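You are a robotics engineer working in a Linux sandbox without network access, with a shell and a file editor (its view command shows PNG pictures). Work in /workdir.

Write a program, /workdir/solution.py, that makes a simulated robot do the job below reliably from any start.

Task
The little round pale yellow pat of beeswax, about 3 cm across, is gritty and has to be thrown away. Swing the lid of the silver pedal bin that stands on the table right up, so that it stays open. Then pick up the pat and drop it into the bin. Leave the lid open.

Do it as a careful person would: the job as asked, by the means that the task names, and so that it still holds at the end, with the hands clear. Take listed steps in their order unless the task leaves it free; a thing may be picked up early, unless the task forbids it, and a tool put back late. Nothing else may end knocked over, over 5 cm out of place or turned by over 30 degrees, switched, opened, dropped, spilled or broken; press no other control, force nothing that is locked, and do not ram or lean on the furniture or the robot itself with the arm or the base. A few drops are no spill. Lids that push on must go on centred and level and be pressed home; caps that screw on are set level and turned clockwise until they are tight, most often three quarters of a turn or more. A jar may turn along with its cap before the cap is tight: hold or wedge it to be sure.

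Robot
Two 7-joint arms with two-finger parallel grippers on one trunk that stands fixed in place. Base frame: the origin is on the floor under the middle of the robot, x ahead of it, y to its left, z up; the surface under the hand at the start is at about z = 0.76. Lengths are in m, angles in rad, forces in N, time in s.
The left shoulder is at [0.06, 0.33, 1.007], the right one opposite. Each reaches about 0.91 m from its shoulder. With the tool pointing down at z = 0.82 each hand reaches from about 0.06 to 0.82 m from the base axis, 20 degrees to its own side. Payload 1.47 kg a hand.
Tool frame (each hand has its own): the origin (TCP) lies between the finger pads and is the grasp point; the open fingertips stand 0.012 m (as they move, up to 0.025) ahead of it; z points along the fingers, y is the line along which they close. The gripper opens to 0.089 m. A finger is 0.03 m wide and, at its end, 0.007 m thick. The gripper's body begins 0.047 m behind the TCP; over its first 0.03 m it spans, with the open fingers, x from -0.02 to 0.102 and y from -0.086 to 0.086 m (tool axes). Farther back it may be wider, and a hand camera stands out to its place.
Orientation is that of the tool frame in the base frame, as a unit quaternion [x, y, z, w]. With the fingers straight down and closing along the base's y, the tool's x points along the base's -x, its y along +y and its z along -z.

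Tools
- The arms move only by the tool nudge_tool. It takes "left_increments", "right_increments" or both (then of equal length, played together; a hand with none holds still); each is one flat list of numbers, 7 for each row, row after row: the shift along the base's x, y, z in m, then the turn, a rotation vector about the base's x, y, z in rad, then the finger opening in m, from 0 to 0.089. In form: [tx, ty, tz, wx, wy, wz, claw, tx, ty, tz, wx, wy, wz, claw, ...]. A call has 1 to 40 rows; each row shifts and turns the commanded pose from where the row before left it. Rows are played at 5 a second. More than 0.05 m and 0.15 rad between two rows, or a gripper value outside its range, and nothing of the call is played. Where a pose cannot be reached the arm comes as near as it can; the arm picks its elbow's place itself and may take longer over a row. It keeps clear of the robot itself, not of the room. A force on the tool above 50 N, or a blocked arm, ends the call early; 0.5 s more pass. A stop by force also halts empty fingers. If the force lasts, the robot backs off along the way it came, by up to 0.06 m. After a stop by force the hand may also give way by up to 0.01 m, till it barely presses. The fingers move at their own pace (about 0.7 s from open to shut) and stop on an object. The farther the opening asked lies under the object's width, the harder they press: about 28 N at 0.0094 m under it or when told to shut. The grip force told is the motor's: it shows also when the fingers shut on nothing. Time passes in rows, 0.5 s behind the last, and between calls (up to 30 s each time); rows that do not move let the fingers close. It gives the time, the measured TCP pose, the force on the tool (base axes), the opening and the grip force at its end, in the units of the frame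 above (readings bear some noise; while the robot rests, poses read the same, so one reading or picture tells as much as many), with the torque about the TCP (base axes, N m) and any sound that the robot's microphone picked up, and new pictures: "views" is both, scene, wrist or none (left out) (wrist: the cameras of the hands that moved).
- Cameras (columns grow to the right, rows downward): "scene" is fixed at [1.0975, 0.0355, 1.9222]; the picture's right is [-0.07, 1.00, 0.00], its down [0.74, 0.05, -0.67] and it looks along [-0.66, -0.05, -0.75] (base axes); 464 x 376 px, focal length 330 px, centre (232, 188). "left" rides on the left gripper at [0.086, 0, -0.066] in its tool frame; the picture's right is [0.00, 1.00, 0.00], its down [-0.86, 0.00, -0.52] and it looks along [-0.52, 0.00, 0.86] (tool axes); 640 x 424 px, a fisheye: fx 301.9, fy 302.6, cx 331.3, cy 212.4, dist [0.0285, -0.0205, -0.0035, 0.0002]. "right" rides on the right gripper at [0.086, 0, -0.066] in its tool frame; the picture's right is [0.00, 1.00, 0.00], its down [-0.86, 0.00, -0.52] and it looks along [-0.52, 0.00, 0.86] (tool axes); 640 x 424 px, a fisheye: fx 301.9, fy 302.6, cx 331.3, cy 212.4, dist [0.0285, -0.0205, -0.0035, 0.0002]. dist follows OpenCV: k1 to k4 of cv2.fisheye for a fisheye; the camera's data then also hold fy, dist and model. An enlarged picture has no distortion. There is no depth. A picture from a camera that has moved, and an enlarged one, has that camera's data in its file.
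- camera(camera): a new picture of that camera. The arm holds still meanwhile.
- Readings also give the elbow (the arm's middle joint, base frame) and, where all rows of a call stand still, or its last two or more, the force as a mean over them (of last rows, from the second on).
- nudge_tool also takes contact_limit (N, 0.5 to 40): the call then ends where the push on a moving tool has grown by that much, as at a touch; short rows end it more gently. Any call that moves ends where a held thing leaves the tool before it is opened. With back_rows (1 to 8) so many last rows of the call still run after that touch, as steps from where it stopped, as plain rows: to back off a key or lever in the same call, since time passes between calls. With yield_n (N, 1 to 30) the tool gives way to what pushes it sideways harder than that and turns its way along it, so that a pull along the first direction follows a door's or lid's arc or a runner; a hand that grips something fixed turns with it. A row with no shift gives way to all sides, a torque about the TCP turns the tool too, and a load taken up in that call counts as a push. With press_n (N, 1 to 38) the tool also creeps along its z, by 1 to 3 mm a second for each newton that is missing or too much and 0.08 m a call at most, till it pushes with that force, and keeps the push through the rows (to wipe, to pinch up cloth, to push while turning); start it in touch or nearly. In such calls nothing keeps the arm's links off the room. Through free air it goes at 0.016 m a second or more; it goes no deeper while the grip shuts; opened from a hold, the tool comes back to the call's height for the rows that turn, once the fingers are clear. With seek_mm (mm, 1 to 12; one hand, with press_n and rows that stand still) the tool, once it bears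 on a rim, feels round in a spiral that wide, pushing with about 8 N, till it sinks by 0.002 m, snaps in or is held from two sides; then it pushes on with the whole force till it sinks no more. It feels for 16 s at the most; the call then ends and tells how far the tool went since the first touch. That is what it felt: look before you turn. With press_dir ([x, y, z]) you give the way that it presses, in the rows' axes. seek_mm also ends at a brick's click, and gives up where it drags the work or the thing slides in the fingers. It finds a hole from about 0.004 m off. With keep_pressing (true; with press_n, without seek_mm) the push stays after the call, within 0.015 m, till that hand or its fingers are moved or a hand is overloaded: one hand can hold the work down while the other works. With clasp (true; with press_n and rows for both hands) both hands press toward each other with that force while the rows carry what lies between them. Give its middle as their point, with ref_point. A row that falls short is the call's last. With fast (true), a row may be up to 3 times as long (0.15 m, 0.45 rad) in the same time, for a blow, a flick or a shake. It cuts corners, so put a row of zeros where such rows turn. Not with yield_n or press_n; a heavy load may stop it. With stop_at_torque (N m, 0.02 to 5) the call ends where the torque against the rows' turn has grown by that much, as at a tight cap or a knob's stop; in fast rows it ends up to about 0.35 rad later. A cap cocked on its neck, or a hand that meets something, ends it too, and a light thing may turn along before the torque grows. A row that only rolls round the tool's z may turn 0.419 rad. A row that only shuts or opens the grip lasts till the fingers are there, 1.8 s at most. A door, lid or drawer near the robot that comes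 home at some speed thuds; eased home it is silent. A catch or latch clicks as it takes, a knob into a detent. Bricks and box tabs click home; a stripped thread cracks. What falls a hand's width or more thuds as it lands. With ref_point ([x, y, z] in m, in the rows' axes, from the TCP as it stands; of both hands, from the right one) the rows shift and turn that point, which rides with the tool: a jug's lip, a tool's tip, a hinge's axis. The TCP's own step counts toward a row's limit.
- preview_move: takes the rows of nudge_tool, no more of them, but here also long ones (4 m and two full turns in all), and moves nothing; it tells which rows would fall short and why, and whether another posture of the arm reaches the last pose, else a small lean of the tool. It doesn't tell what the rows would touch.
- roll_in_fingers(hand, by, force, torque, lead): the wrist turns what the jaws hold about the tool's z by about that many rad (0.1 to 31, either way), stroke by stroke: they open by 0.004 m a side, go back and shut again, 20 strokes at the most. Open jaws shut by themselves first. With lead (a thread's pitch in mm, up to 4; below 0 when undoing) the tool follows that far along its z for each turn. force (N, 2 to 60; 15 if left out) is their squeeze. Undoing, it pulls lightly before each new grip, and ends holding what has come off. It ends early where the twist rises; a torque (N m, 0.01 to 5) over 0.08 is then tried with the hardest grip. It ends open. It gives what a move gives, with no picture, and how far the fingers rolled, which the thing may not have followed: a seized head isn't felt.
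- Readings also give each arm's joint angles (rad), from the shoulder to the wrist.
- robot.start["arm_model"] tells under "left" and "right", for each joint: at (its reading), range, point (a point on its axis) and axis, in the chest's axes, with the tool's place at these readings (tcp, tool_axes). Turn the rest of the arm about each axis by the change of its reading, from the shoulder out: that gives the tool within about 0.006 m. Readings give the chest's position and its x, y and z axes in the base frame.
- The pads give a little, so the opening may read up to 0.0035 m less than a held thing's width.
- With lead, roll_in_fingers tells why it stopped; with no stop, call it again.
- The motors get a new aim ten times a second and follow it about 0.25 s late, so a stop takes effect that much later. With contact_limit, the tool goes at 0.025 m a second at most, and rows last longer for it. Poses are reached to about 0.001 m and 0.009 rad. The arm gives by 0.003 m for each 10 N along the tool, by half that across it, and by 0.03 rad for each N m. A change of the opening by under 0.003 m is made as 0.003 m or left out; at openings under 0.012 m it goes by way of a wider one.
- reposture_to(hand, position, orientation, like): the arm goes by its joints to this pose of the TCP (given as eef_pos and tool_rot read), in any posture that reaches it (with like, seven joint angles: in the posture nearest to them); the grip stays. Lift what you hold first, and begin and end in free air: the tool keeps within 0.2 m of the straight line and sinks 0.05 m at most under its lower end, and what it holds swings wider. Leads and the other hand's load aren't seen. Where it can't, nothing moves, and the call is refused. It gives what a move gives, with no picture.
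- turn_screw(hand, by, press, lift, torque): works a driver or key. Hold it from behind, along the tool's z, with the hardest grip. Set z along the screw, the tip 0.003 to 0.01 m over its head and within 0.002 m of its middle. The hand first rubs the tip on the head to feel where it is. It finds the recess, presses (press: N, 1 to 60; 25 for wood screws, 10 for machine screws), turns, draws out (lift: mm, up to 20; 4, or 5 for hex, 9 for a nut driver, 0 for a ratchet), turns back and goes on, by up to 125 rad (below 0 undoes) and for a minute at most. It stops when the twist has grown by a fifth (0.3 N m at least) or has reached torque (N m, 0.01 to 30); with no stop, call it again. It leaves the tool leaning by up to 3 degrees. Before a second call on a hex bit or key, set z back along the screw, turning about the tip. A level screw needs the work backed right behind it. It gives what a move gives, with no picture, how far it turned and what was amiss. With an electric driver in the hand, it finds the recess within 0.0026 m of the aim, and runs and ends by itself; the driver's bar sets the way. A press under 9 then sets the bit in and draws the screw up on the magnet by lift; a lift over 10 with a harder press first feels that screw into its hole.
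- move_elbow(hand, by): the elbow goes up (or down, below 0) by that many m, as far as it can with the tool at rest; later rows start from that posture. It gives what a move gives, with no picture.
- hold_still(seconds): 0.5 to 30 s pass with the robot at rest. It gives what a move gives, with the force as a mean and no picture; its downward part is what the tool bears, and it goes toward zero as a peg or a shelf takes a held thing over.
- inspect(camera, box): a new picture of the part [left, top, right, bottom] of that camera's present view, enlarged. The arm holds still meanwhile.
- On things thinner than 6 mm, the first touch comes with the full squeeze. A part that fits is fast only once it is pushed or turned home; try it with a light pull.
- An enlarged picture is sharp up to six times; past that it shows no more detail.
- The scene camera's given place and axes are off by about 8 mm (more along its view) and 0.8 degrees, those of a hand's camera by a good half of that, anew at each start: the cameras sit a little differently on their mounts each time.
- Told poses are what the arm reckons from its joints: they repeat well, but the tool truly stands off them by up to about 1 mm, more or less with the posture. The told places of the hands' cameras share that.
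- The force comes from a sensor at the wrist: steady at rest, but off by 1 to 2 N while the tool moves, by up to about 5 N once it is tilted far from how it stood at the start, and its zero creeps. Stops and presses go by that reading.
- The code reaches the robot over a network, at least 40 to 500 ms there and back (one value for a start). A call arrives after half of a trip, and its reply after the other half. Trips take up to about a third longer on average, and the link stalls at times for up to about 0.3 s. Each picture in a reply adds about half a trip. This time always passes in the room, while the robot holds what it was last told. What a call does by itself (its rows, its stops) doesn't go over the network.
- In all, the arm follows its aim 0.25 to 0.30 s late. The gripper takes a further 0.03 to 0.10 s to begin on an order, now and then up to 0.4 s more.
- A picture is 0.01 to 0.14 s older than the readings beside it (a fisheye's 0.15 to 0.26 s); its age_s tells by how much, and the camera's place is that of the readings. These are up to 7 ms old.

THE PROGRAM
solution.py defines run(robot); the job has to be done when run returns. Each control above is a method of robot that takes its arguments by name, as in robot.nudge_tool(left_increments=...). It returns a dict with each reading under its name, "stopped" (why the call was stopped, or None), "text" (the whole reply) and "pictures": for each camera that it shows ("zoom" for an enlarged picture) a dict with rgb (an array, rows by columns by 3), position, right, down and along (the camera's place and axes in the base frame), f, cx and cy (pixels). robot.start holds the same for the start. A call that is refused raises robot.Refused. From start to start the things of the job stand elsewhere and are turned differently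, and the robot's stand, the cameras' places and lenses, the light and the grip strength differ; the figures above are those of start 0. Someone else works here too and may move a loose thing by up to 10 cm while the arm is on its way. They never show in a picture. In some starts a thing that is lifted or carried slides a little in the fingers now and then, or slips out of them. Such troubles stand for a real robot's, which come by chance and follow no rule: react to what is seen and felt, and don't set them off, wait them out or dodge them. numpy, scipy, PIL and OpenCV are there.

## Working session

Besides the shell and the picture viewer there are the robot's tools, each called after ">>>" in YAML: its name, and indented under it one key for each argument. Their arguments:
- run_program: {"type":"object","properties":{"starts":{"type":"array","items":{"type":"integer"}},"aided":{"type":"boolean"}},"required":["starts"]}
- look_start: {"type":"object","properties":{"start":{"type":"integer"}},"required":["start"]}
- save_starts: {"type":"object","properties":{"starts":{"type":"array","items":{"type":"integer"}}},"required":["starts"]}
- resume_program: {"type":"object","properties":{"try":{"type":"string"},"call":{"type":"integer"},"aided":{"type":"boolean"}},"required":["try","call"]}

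Start 0 reads:
time: 0.0
left_eef_pos: [0.3273, 0.33, 1.2295]
left_tool_rot: [-0.001, 1.0, -0.001, 0.0]
left_contact_force: [0.0, 0.0, 0.0]
left_torque: [0.0, 0.0, 0.0]
left_width: 0.0889
left_grip_force: 0.1
left_joint angles: [1.52, -0.895, -0.571, 1.693, -0.539, 2.182, -2.334]
left_elbow: [0.0777, 0.532, 1.2251]
right_eef_pos: [0.3268, -0.3301, 1.2296]
right_tool_rot: [0.0, 1.0, -0.001, 0.0]
right_contact_force: [0.0, 0.0, 0.0]
right_torque: [0.0, 0.0, 0.0]
right_width: 0.0889
right_grip_force: 0.0
right_joint angles: [1.054, -0.702, -0.497, 1.73, -0.351, 2.026, -2.639]
right_elbow: [0.0061, -0.4761, 1.2611]
chest position: [-0.0001, -0.0001, 1.0069]
chest axes: [[1.0, 0.0, 0.0], [0.0, 1.0, 0.0], [0.0, 0.0, 1.0]]
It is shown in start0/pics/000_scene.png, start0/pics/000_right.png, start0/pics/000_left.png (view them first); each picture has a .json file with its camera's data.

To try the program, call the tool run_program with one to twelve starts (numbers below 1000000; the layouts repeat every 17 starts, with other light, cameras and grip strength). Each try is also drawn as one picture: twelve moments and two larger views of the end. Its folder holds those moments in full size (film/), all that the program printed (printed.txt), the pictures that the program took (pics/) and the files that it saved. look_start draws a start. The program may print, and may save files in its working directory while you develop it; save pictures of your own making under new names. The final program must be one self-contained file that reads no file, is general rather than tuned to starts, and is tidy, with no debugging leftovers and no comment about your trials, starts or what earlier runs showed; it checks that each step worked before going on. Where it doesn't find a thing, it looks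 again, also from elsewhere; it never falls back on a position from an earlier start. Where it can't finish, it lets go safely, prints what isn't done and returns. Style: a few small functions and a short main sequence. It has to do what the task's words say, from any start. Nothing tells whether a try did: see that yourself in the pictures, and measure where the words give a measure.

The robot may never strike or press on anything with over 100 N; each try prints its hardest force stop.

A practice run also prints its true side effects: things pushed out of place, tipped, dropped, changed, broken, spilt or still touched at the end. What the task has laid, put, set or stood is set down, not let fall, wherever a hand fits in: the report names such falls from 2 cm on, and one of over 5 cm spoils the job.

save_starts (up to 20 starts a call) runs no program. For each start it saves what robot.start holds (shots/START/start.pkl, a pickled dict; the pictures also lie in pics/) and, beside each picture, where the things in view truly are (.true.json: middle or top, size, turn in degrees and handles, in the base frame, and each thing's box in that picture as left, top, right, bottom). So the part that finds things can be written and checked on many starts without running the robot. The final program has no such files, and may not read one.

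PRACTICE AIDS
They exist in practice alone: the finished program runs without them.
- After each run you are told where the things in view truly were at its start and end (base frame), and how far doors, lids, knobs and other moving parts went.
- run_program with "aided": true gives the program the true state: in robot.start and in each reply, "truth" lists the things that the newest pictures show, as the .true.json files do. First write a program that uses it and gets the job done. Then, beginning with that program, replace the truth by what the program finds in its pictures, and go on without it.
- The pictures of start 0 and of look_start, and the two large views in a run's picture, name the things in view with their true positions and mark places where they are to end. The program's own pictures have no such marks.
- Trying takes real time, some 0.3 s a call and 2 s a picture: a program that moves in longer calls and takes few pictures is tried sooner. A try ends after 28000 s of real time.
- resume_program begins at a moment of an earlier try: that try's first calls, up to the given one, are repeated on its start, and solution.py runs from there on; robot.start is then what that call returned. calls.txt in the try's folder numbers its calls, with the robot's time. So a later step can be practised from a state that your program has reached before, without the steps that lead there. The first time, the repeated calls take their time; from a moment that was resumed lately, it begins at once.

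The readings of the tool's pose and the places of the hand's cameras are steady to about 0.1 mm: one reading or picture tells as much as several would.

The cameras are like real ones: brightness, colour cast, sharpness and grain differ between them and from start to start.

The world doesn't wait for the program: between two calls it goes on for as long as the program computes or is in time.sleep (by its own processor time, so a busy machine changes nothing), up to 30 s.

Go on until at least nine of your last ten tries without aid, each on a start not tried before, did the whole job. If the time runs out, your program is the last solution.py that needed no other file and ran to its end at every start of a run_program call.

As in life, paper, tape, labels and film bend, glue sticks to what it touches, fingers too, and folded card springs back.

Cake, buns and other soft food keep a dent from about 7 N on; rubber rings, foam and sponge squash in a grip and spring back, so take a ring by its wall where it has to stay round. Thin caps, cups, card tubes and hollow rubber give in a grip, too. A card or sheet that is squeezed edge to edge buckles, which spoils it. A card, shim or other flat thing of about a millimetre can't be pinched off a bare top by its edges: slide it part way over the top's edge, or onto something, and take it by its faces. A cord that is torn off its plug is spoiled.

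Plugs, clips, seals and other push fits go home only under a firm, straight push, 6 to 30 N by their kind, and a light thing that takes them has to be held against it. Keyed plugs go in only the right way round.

```bash
cd /workdir; ls -laR . | head -50; cat start0/pics/*.json; nproc; free -g; python3 -V; pip list 2>/dev/null | head -50
```

```text
.:
total 16
drwxr-xr-x  4 agent agent 4096 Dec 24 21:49 .
drwxr-xr-x 22 root  root  4096 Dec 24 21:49 ..
drwxr-xr-x  2 agent agent 4096 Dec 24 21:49 pics
drwxr-xr-x  3 agent agent 4096 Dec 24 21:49 start0

./pics:
total 8
drwxr-xr-x 2 agent agent 4096 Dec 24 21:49 .
drwxr-xr-x 4 agent agent 4096 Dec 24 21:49 ..

./start0:
total 12
drwxr-xr-x 3 agent agent 4096 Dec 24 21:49 .
drwxr-xr-x 4 agent agent 4096 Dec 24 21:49 ..
drwxr-xr-x 2 agent agent 4096 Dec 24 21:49 pics

./start0/pics:
total 972
drwxr-xr-x 2 agent agent   4096 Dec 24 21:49 .
drwxr-xr-x 3 agent agent   4096 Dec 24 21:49 ..
-rw-r--r-- 1 agent agent    272 Jan  1  1970 000_left.json
-rw-r--r-- 1 agent agent 364344 Jan  1  1970 000_left.png
-rw-r--r-- 1 agent agent    275 Jan  1  1970 000_right.json
-rw-r--r-- 1 agent agent 333085 Jan  1  1970 000_right.png
-rw-r--r-- 1 agent agent    198 Jan  1  1970 000_scene.json
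-rw-r--r-- 1 agent agent 272369 Jan  1  1970 000_scene.png
{"position": [0.2411, 0.3302, 1.2949], "right": [-0.0022, 1.0, -0.0029], "down": [0.8556, 0.0034, 0.5175], "along": [0.5175, -0.0013, -0.8556], "f": 301.9, "cx": 331.3, "cy": 212.4, "fy": 302.6, "dist": [0.0285, -0.0205, -0.0035, 0.0002], "model": "fisheye", "age_s": 0.2}{"position": [0.2409, -0.3312, 1.2952], "right": [-0.0008, 1.0, -0.0014], "down": [0.8555, 0.0015, 0.5178], "along": [0.5178, -0.0008, -0.8555], "f": 301.9, "cx": 331.3, "cy": 212.4, "fy": 302.6, "dist": [0.0285, -0.0205, -0.0035, 0.0002], "model": "fisheye", "age_s": 0.223}{"position": [1.0975, 0.0355, 1.9222], "right": [-0.0732, 0.9973, 0.0], "down": [0.7436, 0.0545, -0.6664], "along": [-0.6646, -0.0488, -0.7456], "f": 329.9, "cx": 232.0, "cy": 188.0, "age_s": 0.022}2
               total        used        free      shared  buff/cache   available
Mem:               3           0           3           0           0           3
Swap:              0           0           0
Python 3.13.15
```

View /workdir/start0/pics/000_scene.png

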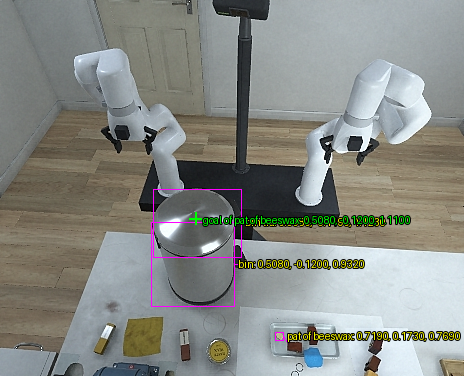

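View /workdir/start0/pics/000_right.png

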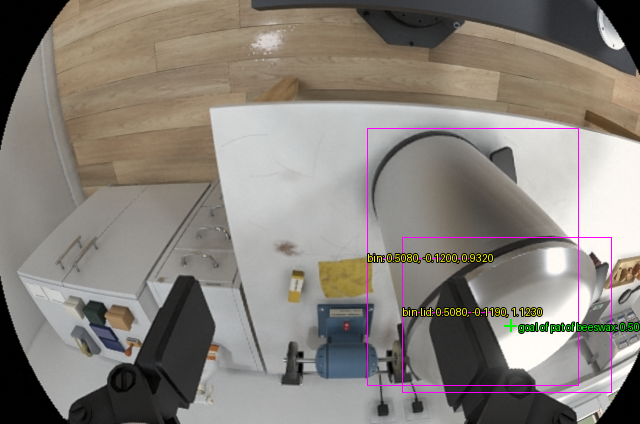

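View /workdir/start0/pics/000_left.png

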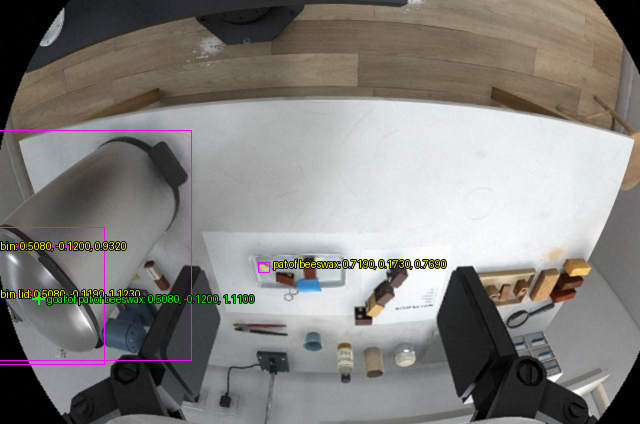

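>>> save_starts:
  starts: [0,1,2,3,4,5,6,7,8,9,10,11,12,13,14,15,16]

```text
shots/0: start.pkl, pics/000_scene.true.json, pics/000_right.true.json, pics/000_left.true.json
shots/1: start.pkl, pics/000_scene.true.json, pics/000_right.true.json, pics/000_left.true.json
shots/2: start.pkl, pics/000_scene.true.json, pics/000_right.true.json, pics/000_left.true.json
shots/3: start.pkl, pics/000_scene.true.json, pics/000_right.true.json, pics/000_left.true.json
shots/4: start.pkl, pics/000_scene.true.json, pics/000_right.true.json, pics/000_left.true.json
shots/5: start.pkl, pics/000_scene.true.json, pics/000_right.true.json, pics/000_left.true.json
shots/6: start.pkl, pics/000_scene.true.json, pics/000_right.true.json, pics/000_left.true.json
shots/7: start.pkl, pics/000_scene.true.json, pics/000_right.true.json, pics/000_left.true.json
shots/8: start.pkl, pics/000_scene.true.json, pics/000_right.true.json, pics/000_left.true.json
shots/9: start.pkl, pics/000_scene.true.json, pics/000_right.true.json, pics/000_left.true.json
shots/10: start.pkl, pics/000_scene.true.json, pics/000_right.true.json, pics/000_left.true.json
shots/11: start.pkl, pics/000_scene.true.json, pics/000_right.true.json, pics/000_left.true.json
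shots/12: start.pkl, pics/000_scene.true.json, pics/000_right.true.json, pics/000_left.true.json
shots/13: start.pkl, pics/000_scene.true.json, pics/000_right.true.json, pics/000_left.true.json
shots/14: start.pkl, pics/000_scene.true.json, pics/000_right.true.json, pics/000_left.true.json
shots/15: start.pkl, pics/000_scene.true.json, pics/000_right.true.json, pics/000_left.true.json
shots/16: start.pkl, pics/000_scene.true.json, pics/000_right.true.json, pics/000_left.true.json
```

```bash
cd /workdir; ls -R shots/0; cat shots/0/pics/*.true.json; python3 -c "
import pickle
s=pickle.load(open('shots/0/start.pkl','rb'))
for k,v in s.items():
    if k=='pictures':
        for c,p in v.items(): print(c,{a:(b if a!='rgb' else b.shape) for a,b in p.items()})
    else: print(k,':',v)
"; python3 -c "
import numpy, scipy, cv2, PIL; print(numpy.__version__, scipy.__version__, cv2.__version__, PIL.__version__)"
```

```text
shots/0:
pics
start.pkl

shots/0/pics:
000_left.json
000_left.png
000_left.true.json
000_right.json
000_right.png
000_right.true.json
000_scene.json
000_scene.png
000_scene.true.json
{"time_s": 0.0, "things": [{"name": "bin lid", "centre": [0.508, -0.119, 1.123], "handles": [[0.449, 0.003, 1.111]], "moves": "turns", "axis": [0.9, 0.43, 0.0], "pivot": [0.562, -0.233, 1.109], "now": -0.0, "shut_open": [0.0, 94.0], "box": [-10, 227, 104, 364]}, {"name": "pat of beeswax", "centre": [0.719, 0.173, 0.769], "size": [0.026, 0.021, 0.008], "yaw": -125.0, "tilt": 0, "foot_top_z": [0.765, 0.773], "box": [258, 262, 269, 272]}, {"name": "bin", "centre": [0.508, -0.12, 0.932], "size": [0.25, 0.25, 0.345], "yaw": -154.0, "tilt": 0, "foot_top_z": [0.76, 1.105], "box": [-1, 130, 191, 360]}]}{"time_s": 0.0, "things": [{"name": "bin lid", "centre": [0.508, -0.119, 1.123], "handles":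 [[0.449, 0.003, 1.111]], "moves": "turns", "axis": [0.9, 0.43, 0.0], "pivot": [0.562, -0.233, 1.109], "now": -0.0, "shut_open": [0.0, 94.0], "box": [402, 237, 611, 392]}, {"name": "pat of beeswax", "centre": [0.719, 0.173, 0.769], "size": [0.026, 0.021, 0.008], "yaw": -125.0, "tilt": 0, "foot_top_z": [0.765, 0.773]}, {"name": "bin", "centre": [0.508, -0.12, 0.932], "size": [0.25, 0.25, 0.345], "yaw": -154.0, "tilt": 0, "foot_top_z": [0.76, 1.105], "box": [367, 128, 578, 385]}]}{"time_s": 0.0, "things": [{"name": "bin lid", "centre": [0.508, -0.119, 1.123], "handles": [[0.449, 0.003, 1.111]], "moves": "turns", "axis": [0.9, 0.43, 0.0], "pivot": [0.562, -0.233, 1.109], "now": -0.0, "shut_open": [0.0, 94.0], "box": [153, 189, 241, 257]}, {"name": "pat of beeswax", "centre": [0.719, 0.173, 0.769], "size": [0.026, 0.021, 0.008], "yaw": -125.0, "tilt": 0, "foot_top_z": [0.765, 0.773], "box": [275, 332, 283, 340]}, {"name": "bin", "centre": [0.508, -0.12, 0.932], "size": [0.25, 0.25, 0.345], "yaw": -154.0, "tilt": 0, "foot_top_z": [0.76, 1.105], "box": [151, 222, 234, 306]}]}stopped : None
text : time: 0.0
left_eef_pos: [0.3273, 0.33, 1.2295]
left_tool_rot: [-0.001, 1.0, -0.001, 0.0]
left_contact_force: [0.0, 0.0, 0.0]
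left_torque: [0.0, 0.0, 0.0]
left_width: 0.0889
left_grip_force: 0.1
left_joint angles: [1.52, -0.895, -0.571, 1.693, -0.539, 2.182, -2.334]
left_elbow: [0.0777, 0.532, 1.2251]
right_eef_pos: [0.3268, -0.3301, 1.2296]
right_tool_rot: [0.0, 1.0, -0.001, 0.0]
right_contact_force: [0.0, 0.0, 0.0]
right_torque: [0.0, 0.0, 0.0]
right_width: 0.0889
right_grip_force: 0.0
right_joint angles: [1.054, -0.702, -0.497, 1.73, -0.351, 2.026, -2.639]
right_elbow: [0.0061, -0.4761, 1.2611]
chest position: [-0.0001, -0.0001, 1.0069]
chest axes: [[1.0, 0.0, 0.0], [0.0, 1.0, 0.0], [0.0, 0.0, 1.0]]
time : 0.0
left_eef_pos : [0.3273, 0.33, 1.2295]
left_tool_rot : [-0.001, 1.0, -0.001, 0.0]
left_contact_force : [0.0, 0.0, 0.0]
left_torque : [0.0, 0.0, 0.0]
left_width : 0.0889
left_grip_force : 0.1
left_joint angles : [1.52, -0.895, -0.571, 1.693, -0.539, 2.182, -2.334]
left_elbow : [0.0777, 0.532, 1.2251]
right_eef_pos : [0.3268, -0.3301, 1.2296]
right_tool_rot : [0.0, 1.0, -0.001, 0.0]
right_contact_force : [0.0, 0.0, 0.0]
right_torque : [0.0, 0.0, 0.0]
right_width : 0.0889
right_grip_force : 0.0
right_joint angles : [1.054, -0.702, -0.497, 1.73, -0.351, 2.026, -2.639]
right_elbow : [0.0061, -0.4761, 1.2611]
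chest position : [-0.0001, -0.0001, 1.0069]
chest axes : [[1.0, 0.0, 0.0], [0.0, 1.0, 0.0], [0.0, 0.0, 1.0]]
scene {'position': array([1.0975, 0.0355, 1.9222]), 'right': array([-0.0732,  0.9973,  0.    ]), 'down': array([ 0.7436,  0.0545, -0.6664]), 'along': array([-0.6646, -0.0488, -0.7456]), 'f': 329.9, 'cx': 232.0, 'cy': 188.0, 'age_s': 0.022, 'rgb': (376, 464, 3)}
right {'position': array([ 0.2409, -0.3312,  1.2952]), 'right': array([-8.0e-04,  1.0e+00, -1.4e-03]), 'down': array([0.8555, 0.0015, 0.5178]), 'along': array([ 5.178e-01, -8.000e-04, -8.555e-01]), 'f': 301.9, 'cx': 331.3, 'cy': 212.4, 'fy': 302.6, 'dist': array([ 0.0285, -0.0205, -0.0035,  0.0002]), 'model': 'fisheye', 'age_s': 0.223, 'rgb': (424, 640, 3)}
left {'position': array([0.2411, 0.3302, 1.2949]), 'right': array([-0.0022,  1.    , -0.0029]), 'down': array([0.8556, 0.0034, 0.5175]), 'along': array([ 0.5175, -0.0013, -0.8556]), 'f': 301.9, 'cx': 331.3, 'cy': 212.4, 'fy': 302.6, 'dist': array([ 0.0285, -0.0205, -0.0035,  0.0002]), 'model': 'fisheye', 'age_s': 0.2, 'rgb': (424, 640, 3)}
arm_model : {'left': {'at': [1.52053, -0.89466, -0.57072, 1.69262, -0.53966, 2.18201, -2.33403], 'range': [[-3.05433, 3.05433], [-2.02458, 2.05949], [-3.05433, 3.05433], [-0.05236, 3.15905], [-3.05433, 3.05433], [-1.65806, 3.10669], [-3.05433, 3.05433]], 'point': [[0.06, 0.33, 0.0], [0.06, 0.33, 0.0], [0.0485, 0.5583, 0.1833], [0.0782, 0.5321, 0.2178], [0.2746, 0.3853, 0.4692], [0.2746, 0.3853, 0.4692], [0.3273, 0.3302, 0.3724]], 'axis': [[0.0, 0.0, -1.0], [0.9987, 0.0503, 0.0], [0.0392, -0.779, -0.6258], [0.8234, 0.38, -0.4214], [-0.5667, 0.5897, -0.5754], [0.7217, 0.6922, -0.0013], [-0.0004, 0.0023, 1.0]], 'slides': [False, False, False, False, False, False, False], 'tcp': [0.3273, 0.3299, 0.2226], 'tool_axes': [[-1.0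, -0.0013, -0.0004], [-0.0013, 1.0, -0.0023], [0.0004, -0.0023, -1.0]]}, 'right': {'at': [1.05383, -0.70127, -0.4969, 1.72945, -0.35064, 2.02545, -2.63946], 'range': [[-3.05433, 3.05433], [-2.02458, 2.05949], [-3.05433, 3.05433], [-0.05236, 3.15905], [-3.05433, 3.05433], [-1.65806, 3.10669], [-3.05433, 3.05433]], 'point': [[0.06, -0.33, 0.0], [0.06, -0.33, 0.0], [-0.0334, -0.4943, 0.2239], [0.0058, -0.4761, 0.2536], [0.2602, -0.3665, 0.4695], [0.2602, -0.3665, 0.4695], [0.3268, -0.3301, 0.3725]], 'axis': [[0.0, 0.0, 1.0], [-0.8693, 0.4942, 0.0], [-0.3189, -0.5609, 0.764], [-0.5843, 0.751, 0.3075], [0.7873, 0.4326, 0.4393], [-0.4811, 0.8767, -0.0011], [0.0006, -0.0009, -1.0]], 'slides': [False, False, False, False, False, False, False], 'tcp': [0.3269, -0.3302, 0.2227], 'tool_axes': [[-1.0, 0.0002, -0.0006], [0.0002, 1.0, -0.0009], [0.0006, -0.0009, -1.0]]}}
2.3.5 1.16.1 4.12.0 12.3.0
```

```bash
cd /workdir; cat > summ.py <<'E'
import json,pickle,sys,numpy as np
for i in map(int,sys.argv[1:]):
    s=pickle.load(open(f'shots/{i}/start.pkl','rb'))
    T={}
    for c in ['scene','left','right']:
        for t in json.load(open(f'shots/{i}/pics/000_{c}.true.json'))['things']:
            T.setdefault(t['name'],t)
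    print(i, 'L',s['left_eef_pos'],'R',s['right_eef_pos'],'cam',s['pictures']['scene']['position'],s['pictures']['scene']['f'],s['pictures']['scene']['rgb'].shape, 'chest',s['chest position'])
    for n,t in T.items():
        print('    ',{k:v for k,v in t.items() if k not in('box','moves')})
E
python3 summ.py $(seq 0 16)
python3 - <<'E'
from PIL import Image
for c,w,h in[('scene',464,376)]:
  for part,ids in enumerate([range(0,9),range(9,17)]):
    im=Image.new('RGB',(w*3,h*3))
    for k,i in enumerate(ids):
        im.paste(Image.open(f'/workdir/shots/{i}/pics/000_{c}.png'),((k%3)*w,(k//3)*h))
    im.save(f'/workdir/pics/m_{c}{part}.png')
E
```

```text
0 L [0.3273, 0.33, 1.2295] R [0.3268, -0.3301, 1.2296] cam [1.0975 0.0355 1.9222] 329.9 (376, 464, 3) chest [-0.0001, -0.0001, 1.0069]
     {'name': 'bin lid', 'centre': [0.508, -0.119, 1.123], 'handles': [[0.449, 0.003, 1.111]], 'axis': [0.9, 0.43, 0.0], 'pivot': [0.562, -0.233, 1.109], 'now': -0.0, 'shut_open': [0.0, 94.0]}
     {'name': 'pat of beeswax', 'centre': [0.719, 0.173, 0.769], 'size': [0.026, 0.021, 0.008], 'yaw': -125.0, 'tilt': 0, 'foot_top_z': [0.765, 0.773]}
     {'name': 'bin', 'centre': [0.508, -0.12, 0.932], 'size': [0.25, 0.25, 0.345], 'yaw': -154.0, 'tilt': 0, 'foot_top_z': [0.76, 1.105]}
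1 L [0.3272, 0.3306, 1.2293] R [0.3268, -0.3301, 1.2294] cam [ 0.6486 -0.6365  1.9391] 450.6 (376, 464, 3) chest [-0.0001, -0.0002, 1.007]
     {'name': 'bin lid', 'centre': [0.501, -0.1, 1.123], 'handles': [[0.37, -0.137, 1.111]], 'axis': [-0.27, 0.96, 0.0], 'pivot': [0.622, -0.066, 1.109], 'now': -0.0, 'shut_open': [0.0, 94.0]}
     {'name': 'pat of beeswax', 'centre': [0.769, 0.173, 0.769], 'size': [0.026, 0.021, 0.008], 'yaw': -125.0, 'tilt': 0, 'foot_top_z': [0.765, 0.773]}
     {'name': 'bin', 'centre': [0.502, -0.1, 0.932], 'size': [0.25, 0.25, 0.345], 'yaw': -74.0, 'tilt': 0, 'foot_top_z': [0.76, 1.105]}
2 L [0.3272, 0.3307, 1.2296] R [0.327, -0.3301, 1.2296] cam [0.5405 0.7355 1.8559] 338.2 (376, 464, 3) chest [0.0001, 0.0, 1.0069]
     {'name': 'bin lid', 'centre': [0.469, 0.002, 1.123], 'handles': [[0.444, -0.132, 1.111]], 'axis': [-0.98, 0.19, 0.0], 'pivot': [0.492, 0.126, 1.109], 'now': -0.0, 'shut_open': [0.0, 94.0]}
     {'name': 'pat of beeswax', 'centre': [0.669, 0.273, 0.769], 'size': [0.026, 0.021, 0.008], 'yaw': -125.0, 'tilt': 0, 'foot_top_z': [0.765, 0.773]}
     {'name': 'bin', 'centre': [0.469, 0.003, 0.932], 'size': [0.25, 0.25, 0.345], 'yaw': -11.0, 'tilt': 0, 'foot_top_z': [0.76, 1.105]}
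3 L [0.3271, 0.3304, 1.2297] R [0.3269, -0.3306, 1.229] cam [ 1.0345 -0.0336  1.9562] 345.2 (376, 464, 3) chest [0.0, 0.0, 1.007]
     {'name': 'bin lid', 'centre': [0.503, -0.109, 1.123], 'handles': [[0.439, 0.01, 1.111]], 'axis': [0.88, 0.48, 0.0], 'pivot': [0.564, -0.22, 1.109], 'now': -0.0, 'shut_open': [0.0, 94.0]}
     {'name': 'pat of beeswax', 'centre': [0.719, 0.123, 0.769], 'size': [0.026, 0.021, 0.008], 'yaw': -125.0, 'tilt': 0, 'foot_top_z': [0.765, 0.773]}
     {'name': 'bin', 'centre': [0.504, -0.11, 0.932], 'size': [0.25, 0.25, 0.345], 'yaw': -151.0, 'tilt': 0, 'foot_top_z': [0.76, 1.105]}
4 L [0.3269, 0.33, 1.2298] R [0.327, -0.3298, 1.2298] cam [ 0.7144 -0.4875  1.9719] 426.8 (376, 464, 3) chest [0.0001, 0.0001, 1.007]
     {'name': 'bin lid', 'centre': [0.535, -0.164, 1.123], 'handles': [[0.4, -0.183, 1.111]], 'axis': [-0.14, 0.99, 0.0], 'pivot': [0.66, -0.147, 1.109], 'now': -0.0, 'shut_open': [0.0, 94.0]}
     {'name': 'pat of beeswax', 'centre': [0.719, 0.123, 0.769], 'size': [0.026, 0.021, 0.008], 'yaw': -125.0, 'tilt': 0, 'foot_top_z': [0.765, 0.773]}
     {'name': 'bin', 'centre': [0.536, -0.164, 0.932], 'size': [0.25, 0.25, 0.345], 'yaw': -82.0, 'tilt': 0, 'foot_top_z': [0.76, 1.105]}
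5 L [0.3272, 0.3303, 1.2296] R [0.3272, -0.3298, 1.2291] cam [ 0.8563 -0.693   2.3159] 516.5 (376, 464, 3) chest [0.0002, 0.0001, 1.0069]
     {'name': 'bin lid', 'centre': [0.496, -0.09, 1.123], 'handles': [[0.466, 0.043, 1.111]], 'axis': [0.98, 0.22, 0.0], 'pivot': [0.524, -0.213, 1.109], 'now': -0.0, 'shut_open': [0.0, 94.0]}
     {'name': 'pat of beeswax', 'centre': [0.719, 0.323, 0.769], 'size': [0.026, 0.021, 0.008], 'yaw': -125.0, 'tilt': 0, 'foot_top_z': [0.765, 0.773]}
     {'name': 'bin', 'centre': [0.496, -0.091, 0.932], 'size': [0.25, 0.25, 0.345], 'yaw': -167.0, 'tilt': 0, 'foot_top_z': [0.76, 1.105]}
6 L [0.3271, 0.33, 1.2295] R [0.3273, -0.3303, 1.2291] cam [1.1548 0.654  2.141 ] 430.1 (376, 464, 3) chest [0.0, -0.0, 1.0069]
     {'name': 'bin lid', 'centre': [0.538, -0.154, 1.123], 'handles': [[0.408, -0.113, 1.111]], 'axis': [0.3, 0.95, 0.0], 'pivot': [0.658, -0.192, 1.109], 'now': -0.0, 'shut_open': [0.0, 94.0]}
     {'name': 'pat of beeswax', 'centre': [0.769, 0.173, 0.769], 'size': [0.026, 0.021, 0.008], 'yaw': -125.0, 'tilt': 0, 'foot_top_z': [0.765, 0.773]}
     {'name': 'bin', 'centre': [0.539, -0.154, 0.932], 'size': [0.25, 0.25, 0.345], 'yaw': -108.0, 'tilt': 0, 'foot_top_z': [0.76, 1.105]}
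7 L [0.3271, 0.3305, 1.2291] R [0.327, -0.3301, 1.2293] cam [ 1.0644 -0.0642  2.0247] 385.2 (376, 464, 3) chest [-0.0001, 0.0, 1.007]
     {'name': 'bin lid', 'centre': [0.474, -0.129, 1.123], 'handles': [[0.417, -0.006, 1.111]], 'axis': [0.91, 0.42, 0.0], 'pivot': [0.526, -0.243, 1.109], 'now': -0.0, 'shut_open': [0.0, 94.0]}
     {'name': 'pat of beeswax', 'centre': [0.719, 0.323, 0.769], 'size': [0.026, 0.021, 0.008], 'yaw': -125.0, 'tilt': 0, 'foot_top_z': [0.765, 0.773]}
     {'name': 'bin', 'centre': [0.474, -0.13, 0.932], 'size': [0.25, 0.25, 0.345], 'yaw': -155.0, 'tilt': 0, 'foot_top_z': [0.76, 1.105]}
8 L [0.3269, 0.3297, 1.2289] R [0.327, -0.3309, 1.229] cam [1.0548 0.3651 1.8854] 304.0 (376, 464, 3) chest [-0.0001, -0.0, 1.0068]
     {'name': 'bin lid', 'centre': [0.492, -0.108, 1.123], 'handles': [[0.393, -0.015, 1.111]], 'axis': [0.69, 0.73, 0.0], 'pivot': [0.584, -0.195, 1.109], 'now': -0.0, 'shut_open': [0.0, 94.0]}
     {'name': 'pat of beeswax', 'centre': [0.719, 0.223, 0.769], 'size': [0.026, 0.021, 0.008], 'yaw': -125.0, 'tilt': 0, 'foot_top_z': [0.765, 0.773]}
     {'name': 'bin', 'centre': [0.493, -0.109, 0.932], 'size': [0.25, 0.25, 0.345], 'yaw': -133.0, 'tilt': 0, 'foot_top_z': [0.76, 1.105]}
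9 L [0.327, 0.3299, 1.2295] R [0.3273, -0.3309, 1.2293] cam [ 0.9008 -0.4388  1.9554] 393.4 (376, 464, 3) chest [0.0001, 0.0002, 1.007]
     {'name': 'bin lid', 'centre': [0.517, -0.055, 1.123], 'handles': [[0.489, -0.188, 1.111]], 'axis': [-0.98, 0.2, 0.0], 'pivot': [0.543, 0.068, 1.109], 'now': -0.0, 'shut_open': [0.0, 94.0]}
     {'name': 'pat of beeswax', 'centre': [0.719, 0.223, 0.769], 'size': [0.026, 0.021, 0.008], 'yaw': -125.0, 'tilt': 0, 'foot_top_z': [0.765, 0.773]}
     {'name': 'bin', 'centre': [0.517, -0.054, 0.932], 'size': [0.25, 0.25, 0.345], 'yaw': -12.0, 'tilt': 0, 'foot_top_z': [0.76, 1.105]}
10 L [0.3269, 0.33, 1.2296] R [0.327, -0.3305, 1.2293] cam [ 0.8857 -0.6922  1.8235] 394.3 (376, 464, 3) chest [-0.0001, -0.0001, 1.0069]
     {'name': 'bin lid', 'centre': [0.495, -0.118, 1.123], 'handles': [[0.418, -0.23, 1.111]], 'axis': [-0.82, 0.57, 0.0], 'pivot': [0.567, -0.014, 1.109], 'now': -0.0, 'shut_open': [0.0, 94.0]}
     {'name': 'pat of beeswax', 'centre': [0.719, 0.323, 0.769], 'size': [0.026, 0.021, 0.008], 'yaw': -125.0, 'tilt': 0, 'foot_top_z': [0.765, 0.773]}
     {'name': 'bin', 'centre': [0.496, -0.117, 0.932], 'size': [0.25, 0.25, 0.345], 'yaw': -35.0, 'tilt': 0, 'foot_top_z': [0.76, 1.105]}
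     {'name': 'bin pedal', 'centre': [0.411, -0.24, 0.799], 'handles': [[0.409, -0.243, 0.804]], 'axis': [0.82, -0.57, 0.0], 'pivot': [0.55, -0.039, 0.796], 'now': -0.0, 'shut_open': [0.0, 6.0]}
11 L [0.3271, 0.3306, 1.2296] R [0.3271, -0.3299, 1.2294] cam [ 0.8431 -0.684   1.7708] 374.4 (376, 464, 3) chest [0.0001, 0.0, 1.0071]
     {'name': 'bin lid', 'centre': [0.526, -0.096, 1.123], 'handles': [[0.483, -0.225, 1.111]], 'axis': [-0.95, 0.31, 0.0], 'pivot': [0.565, 0.024, 1.109], 'now': -0.0, 'shut_open': [0.0, 94.0]}
     {'name': 'pat of beeswax', 'centre': [0.769, 0.123, 0.769], 'size': [0.026, 0.021, 0.008], 'yaw': -125.0, 'tilt': 0, 'foot_top_z': [0.765, 0.773]}
     {'name': 'bin', 'centre': [0.526, -0.095, 0.932], 'size': [0.25, 0.25, 0.345], 'yaw': -18.0, 'tilt': 0, 'foot_top_z': [0.76, 1.105]}
12 L [0.327, 0.3302, 1.2292] R [0.327, -0.33, 1.2292] cam [0.6818 0.6435 1.9182] 330.8 (376, 464, 3) chest [0.0002, 0.0001, 1.007]
     {'name': 'bin lid', 'centre': [0.471, -0.133, 1.123], 'handles': [[0.368, -0.222, 1.111]], 'axis': [-0.65, 0.76, 0.0], 'pivot': [0.567, -0.05, 1.109], 'now': -0.0, 'shut_open': [0.0, 94.0]}
     {'name': 'pat of beeswax', 'centre': [0.719, 0.223, 0.769], 'size': [0.026, 0.021, 0.008], 'yaw': -125.0, 'tilt': 0, 'foot_top_z': [0.765, 0.773]}
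     {'name': 'bin', 'centre': [0.472, -0.132, 0.932], 'size': [0.25, 0.25, 0.345], 'yaw': -49.0, 'tilt': 0, 'foot_top_z': [0.76, 1.105]}
     {'name': 'bin pedal', 'centre': [0.358, -0.23, 0.799], 'handles': [[0.356, -0.232, 0.804]], 'axis': [0.65, -0.76, 0.0], 'pivot': [0.544, -0.07, 0.796], 'now': -0.0, 'shut_open': [0.0, 6.0]}
13 L [0.3271, 0.3304, 1.2297] R [0.327, -0.3301, 1.2294] cam [ 0.7793 -0.6951  1.8207] 414.0 (376, 464, 3) chest [-0.0, -0.0, 1.0071]
     {'name': 'bin lid', 'centre': [0.503, -0.124, 1.123], 'handles': [[0.386, -0.055, 1.111]], 'axis': [0.51, 0.86, 0.0], 'pivot': [0.611, -0.189, 1.109], 'now': -0.0, 'shut_open': [0.0, 94.0]}
     {'name': 'pat of beeswax', 'centre': [0.719, 0.223, 0.769], 'size': [0.026, 0.021, 0.008], 'yaw': -125.0, 'tilt': 0, 'foot_top_z': [0.765, 0.773]}
     {'name': 'bin', 'centre': [0.504, -0.125, 0.932], 'size': [0.25, 0.25, 0.345], 'yaw': -121.0, 'tilt': 0, 'foot_top_z': [0.76, 1.105]}
14 L [0.3273, 0.3302, 1.2296] R [0.3268, -0.3295, 1.2288] cam [ 0.5927 -0.5523  1.9939] 431.6 (376, 464, 3) chest [0.0, -0.0001, 1.0072]
     {'name': 'bin lid', 'centre': [0.491, -0.065, 1.123], 'handles': [[0.453, -0.196, 1.111]], 'axis': [-0.96, 0.27, 0.0], 'pivot': [0.525, 0.056, 1.109], 'now': -0.0, 'shut_open': [0.0, 94.0]}
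     {'name': 'pat of beeswax', 'centre': [0.719, 0.223, 0.769], 'size': [0.026, 0.021, 0.008], 'yaw': -125.0, 'tilt': 0, 'foot_top_z': [0.765, 0.773]}
     {'name': 'bin', 'centre': [0.491, -0.064, 0.932], 'size': [0.25, 0.25, 0.345], 'yaw': -16.0, 'tilt': 0, 'foot_top_z': [0.76, 1.105]}
15 L [0.3271, 0.3302, 1.2295] R [0.3274, -0.3307, 1.2292] cam [ 0.8305 -0.7668  2.2762] 516.5 (376, 464, 3) chest [-0.0, -0.0, 1.007]
     {'name': 'bin lid', 'centre': [0.55, -0.062, 1.123], 'handles': [[0.414, -0.058, 1.111]], 'axis': [0.03, 1.0, 0.0], 'pivot': [0.676, -0.065, 1.109], 'now': -0.0, 'shut_open': [0.0, 94.0]}
     {'name': 'pat of beeswax', 'centre': [0.769, 0.273, 0.769], 'size': [0.026, 0.021, 0.008], 'yaw': -125.0, 'tilt': 0, 'foot_top_z': [0.765, 0.773]}
     {'name': 'bin', 'centre': [0.551, -0.062, 0.932], 'size': [0.25, 0.25, 0.345], 'yaw': -92.0, 'tilt': 0, 'foot_top_z': [0.76, 1.105]}
16 L [0.3271, 0.3304, 1.2295] R [0.3272, -0.3301, 1.2293] cam [0.2404 0.5536 1.9873] 405.5 (376, 464, 3) chest [0.0001, 0.0001, 1.007]
     {'name': 'bin lid', 'centre': [0.521, -0.075, 1.123], 'handles': [[0.394, -0.027, 1.111]], 'axis': [0.35, 0.94, 0.0], 'pivot': [0.639, -0.119, 1.109], 'now': -0.0, 'shut_open': [0.0, 94.0]}
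     {'name': 'pat of beeswax', 'centre': [0.769, 0.173, 0.769], 'size': [0.026, 0.021, 0.008], 'yaw': -125.0, 'tilt': 0, 'foot_top_z': [0.765, 0.773]}
     {'name': 'bin', 'centre': [0.522, -0.075, 0.932], 'size': [0.25, 0.25, 0.345], 'yaw': -110.0, 'tilt': 0, 'foot_top_z': [0.76, 1.105]}
```

View /workdir/pics/m_scene0.png

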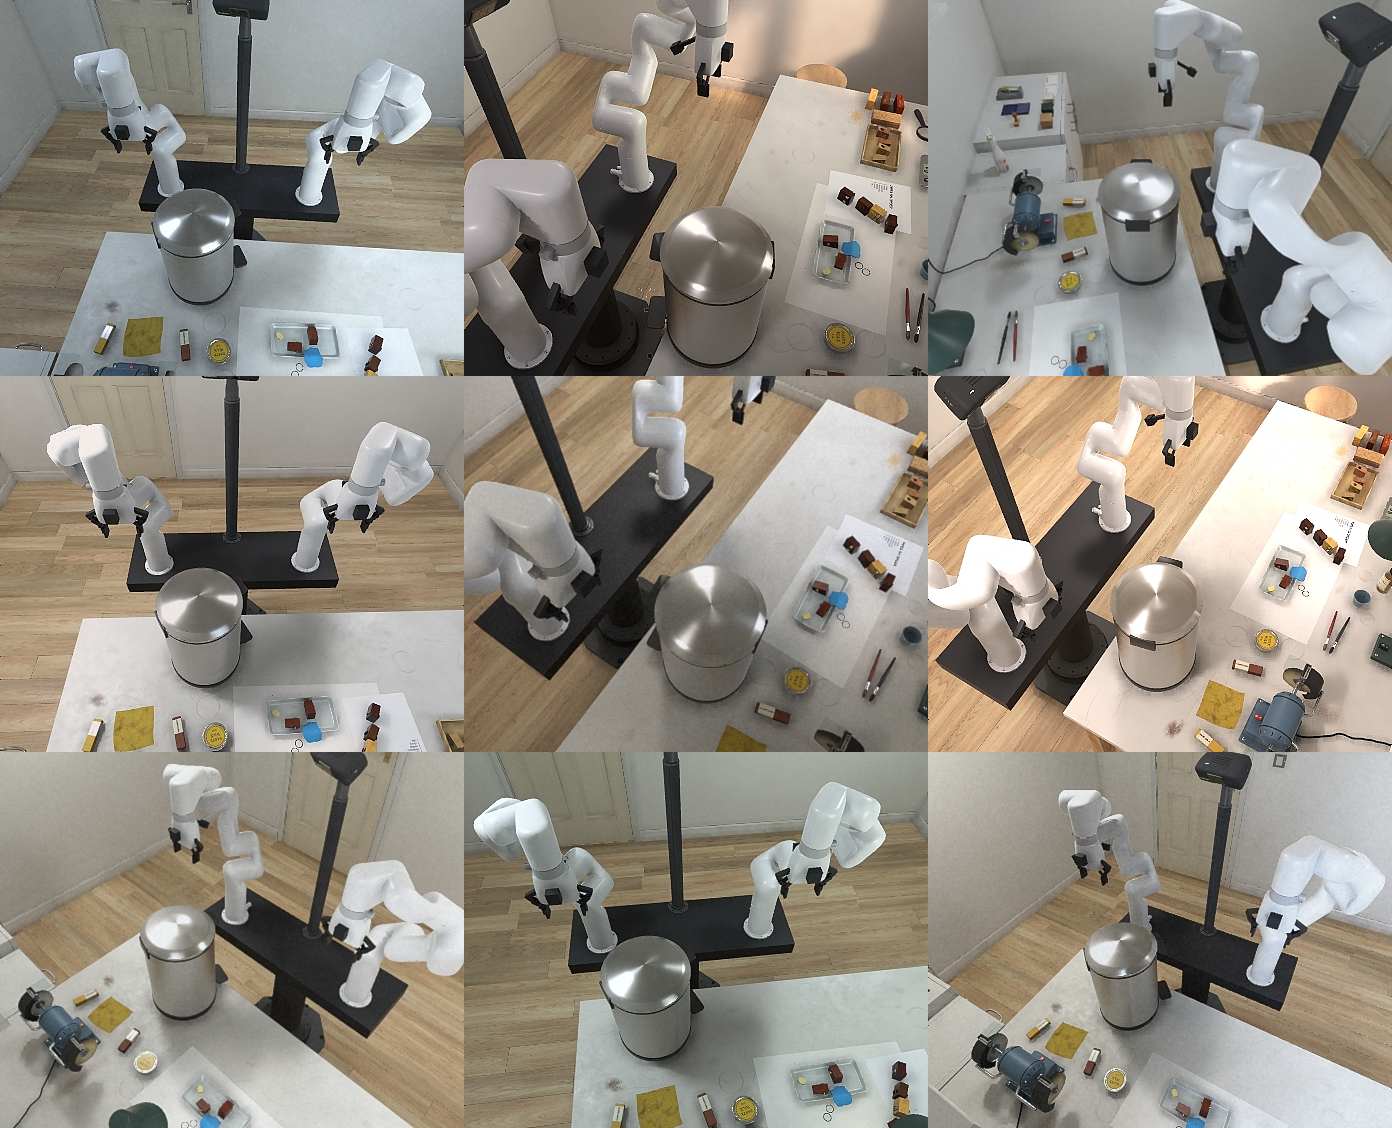

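View /workdir/pics/m_scene1.png

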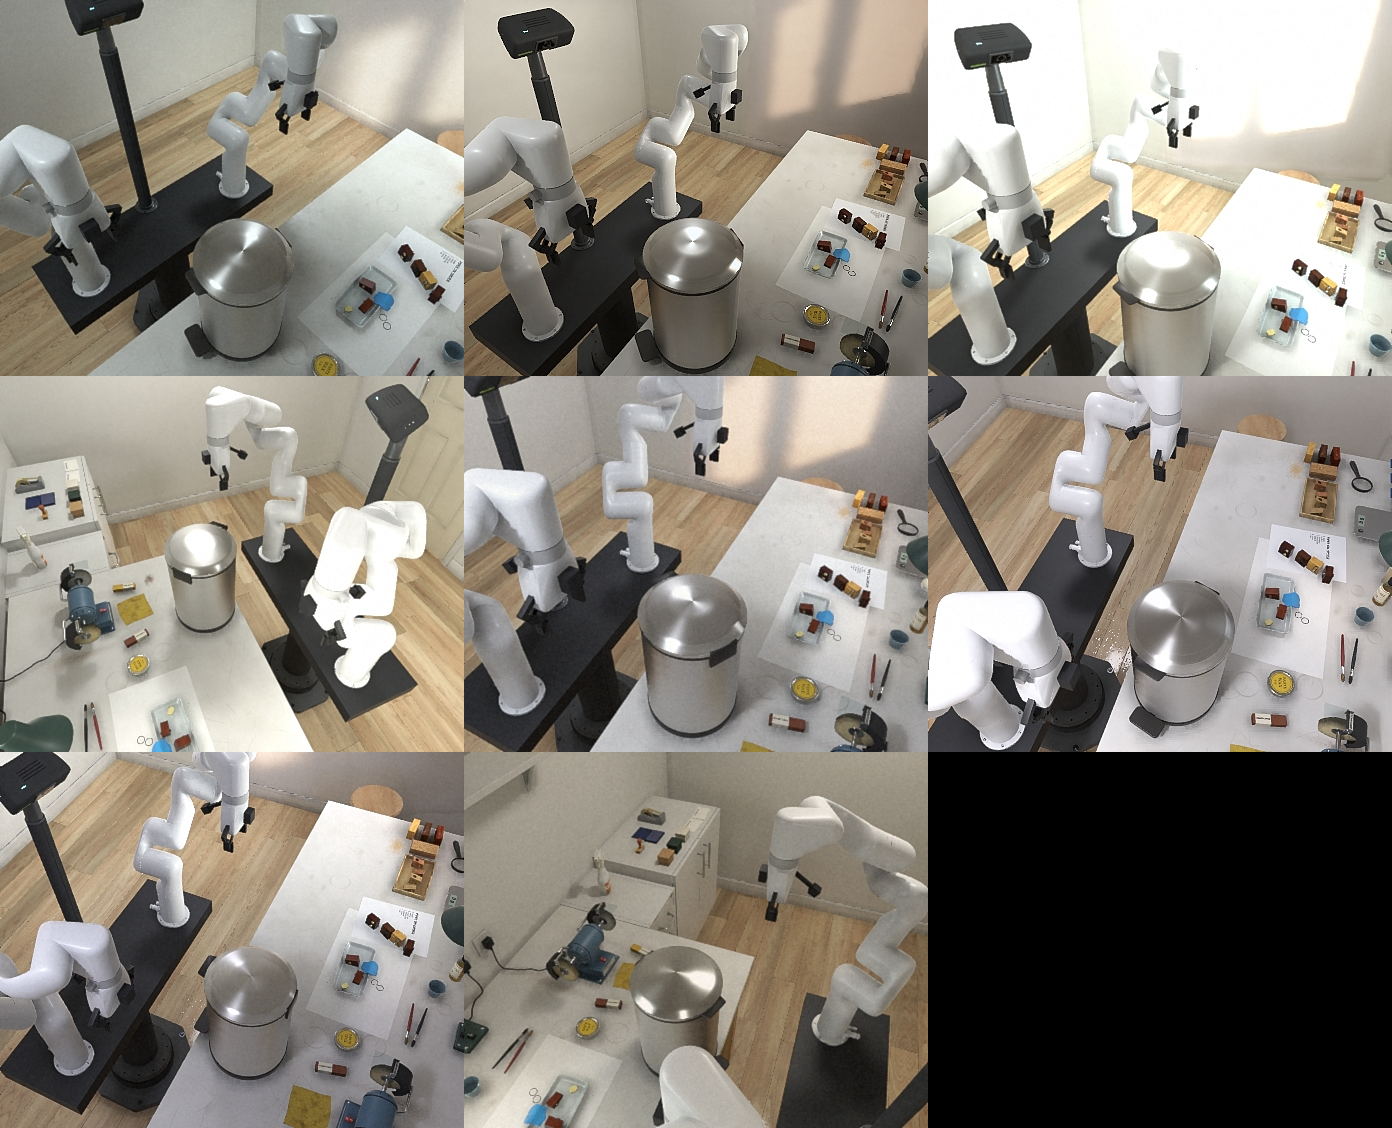

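```bash
cd /workdir; python3 - <<'E'
from PIL import Image
w,h=640,424
for part,ids in enumerate([[1,2,5],[11,12,15]]):
    im=Image.new('RGB',(w*2,h*3))
    for k,i in enumerate(ids):
        im.paste(Image.open(f'/workdir/shots/{i}/pics/000_right.png'),(0,k*h))
        im.paste(Image.open(f'/workdir/shots/{i}/pics/000_left.png'),(w,k*h))
    im.save(f'/workdir/pics/m_w{part}.png')
E
```

```text
(no output)
```

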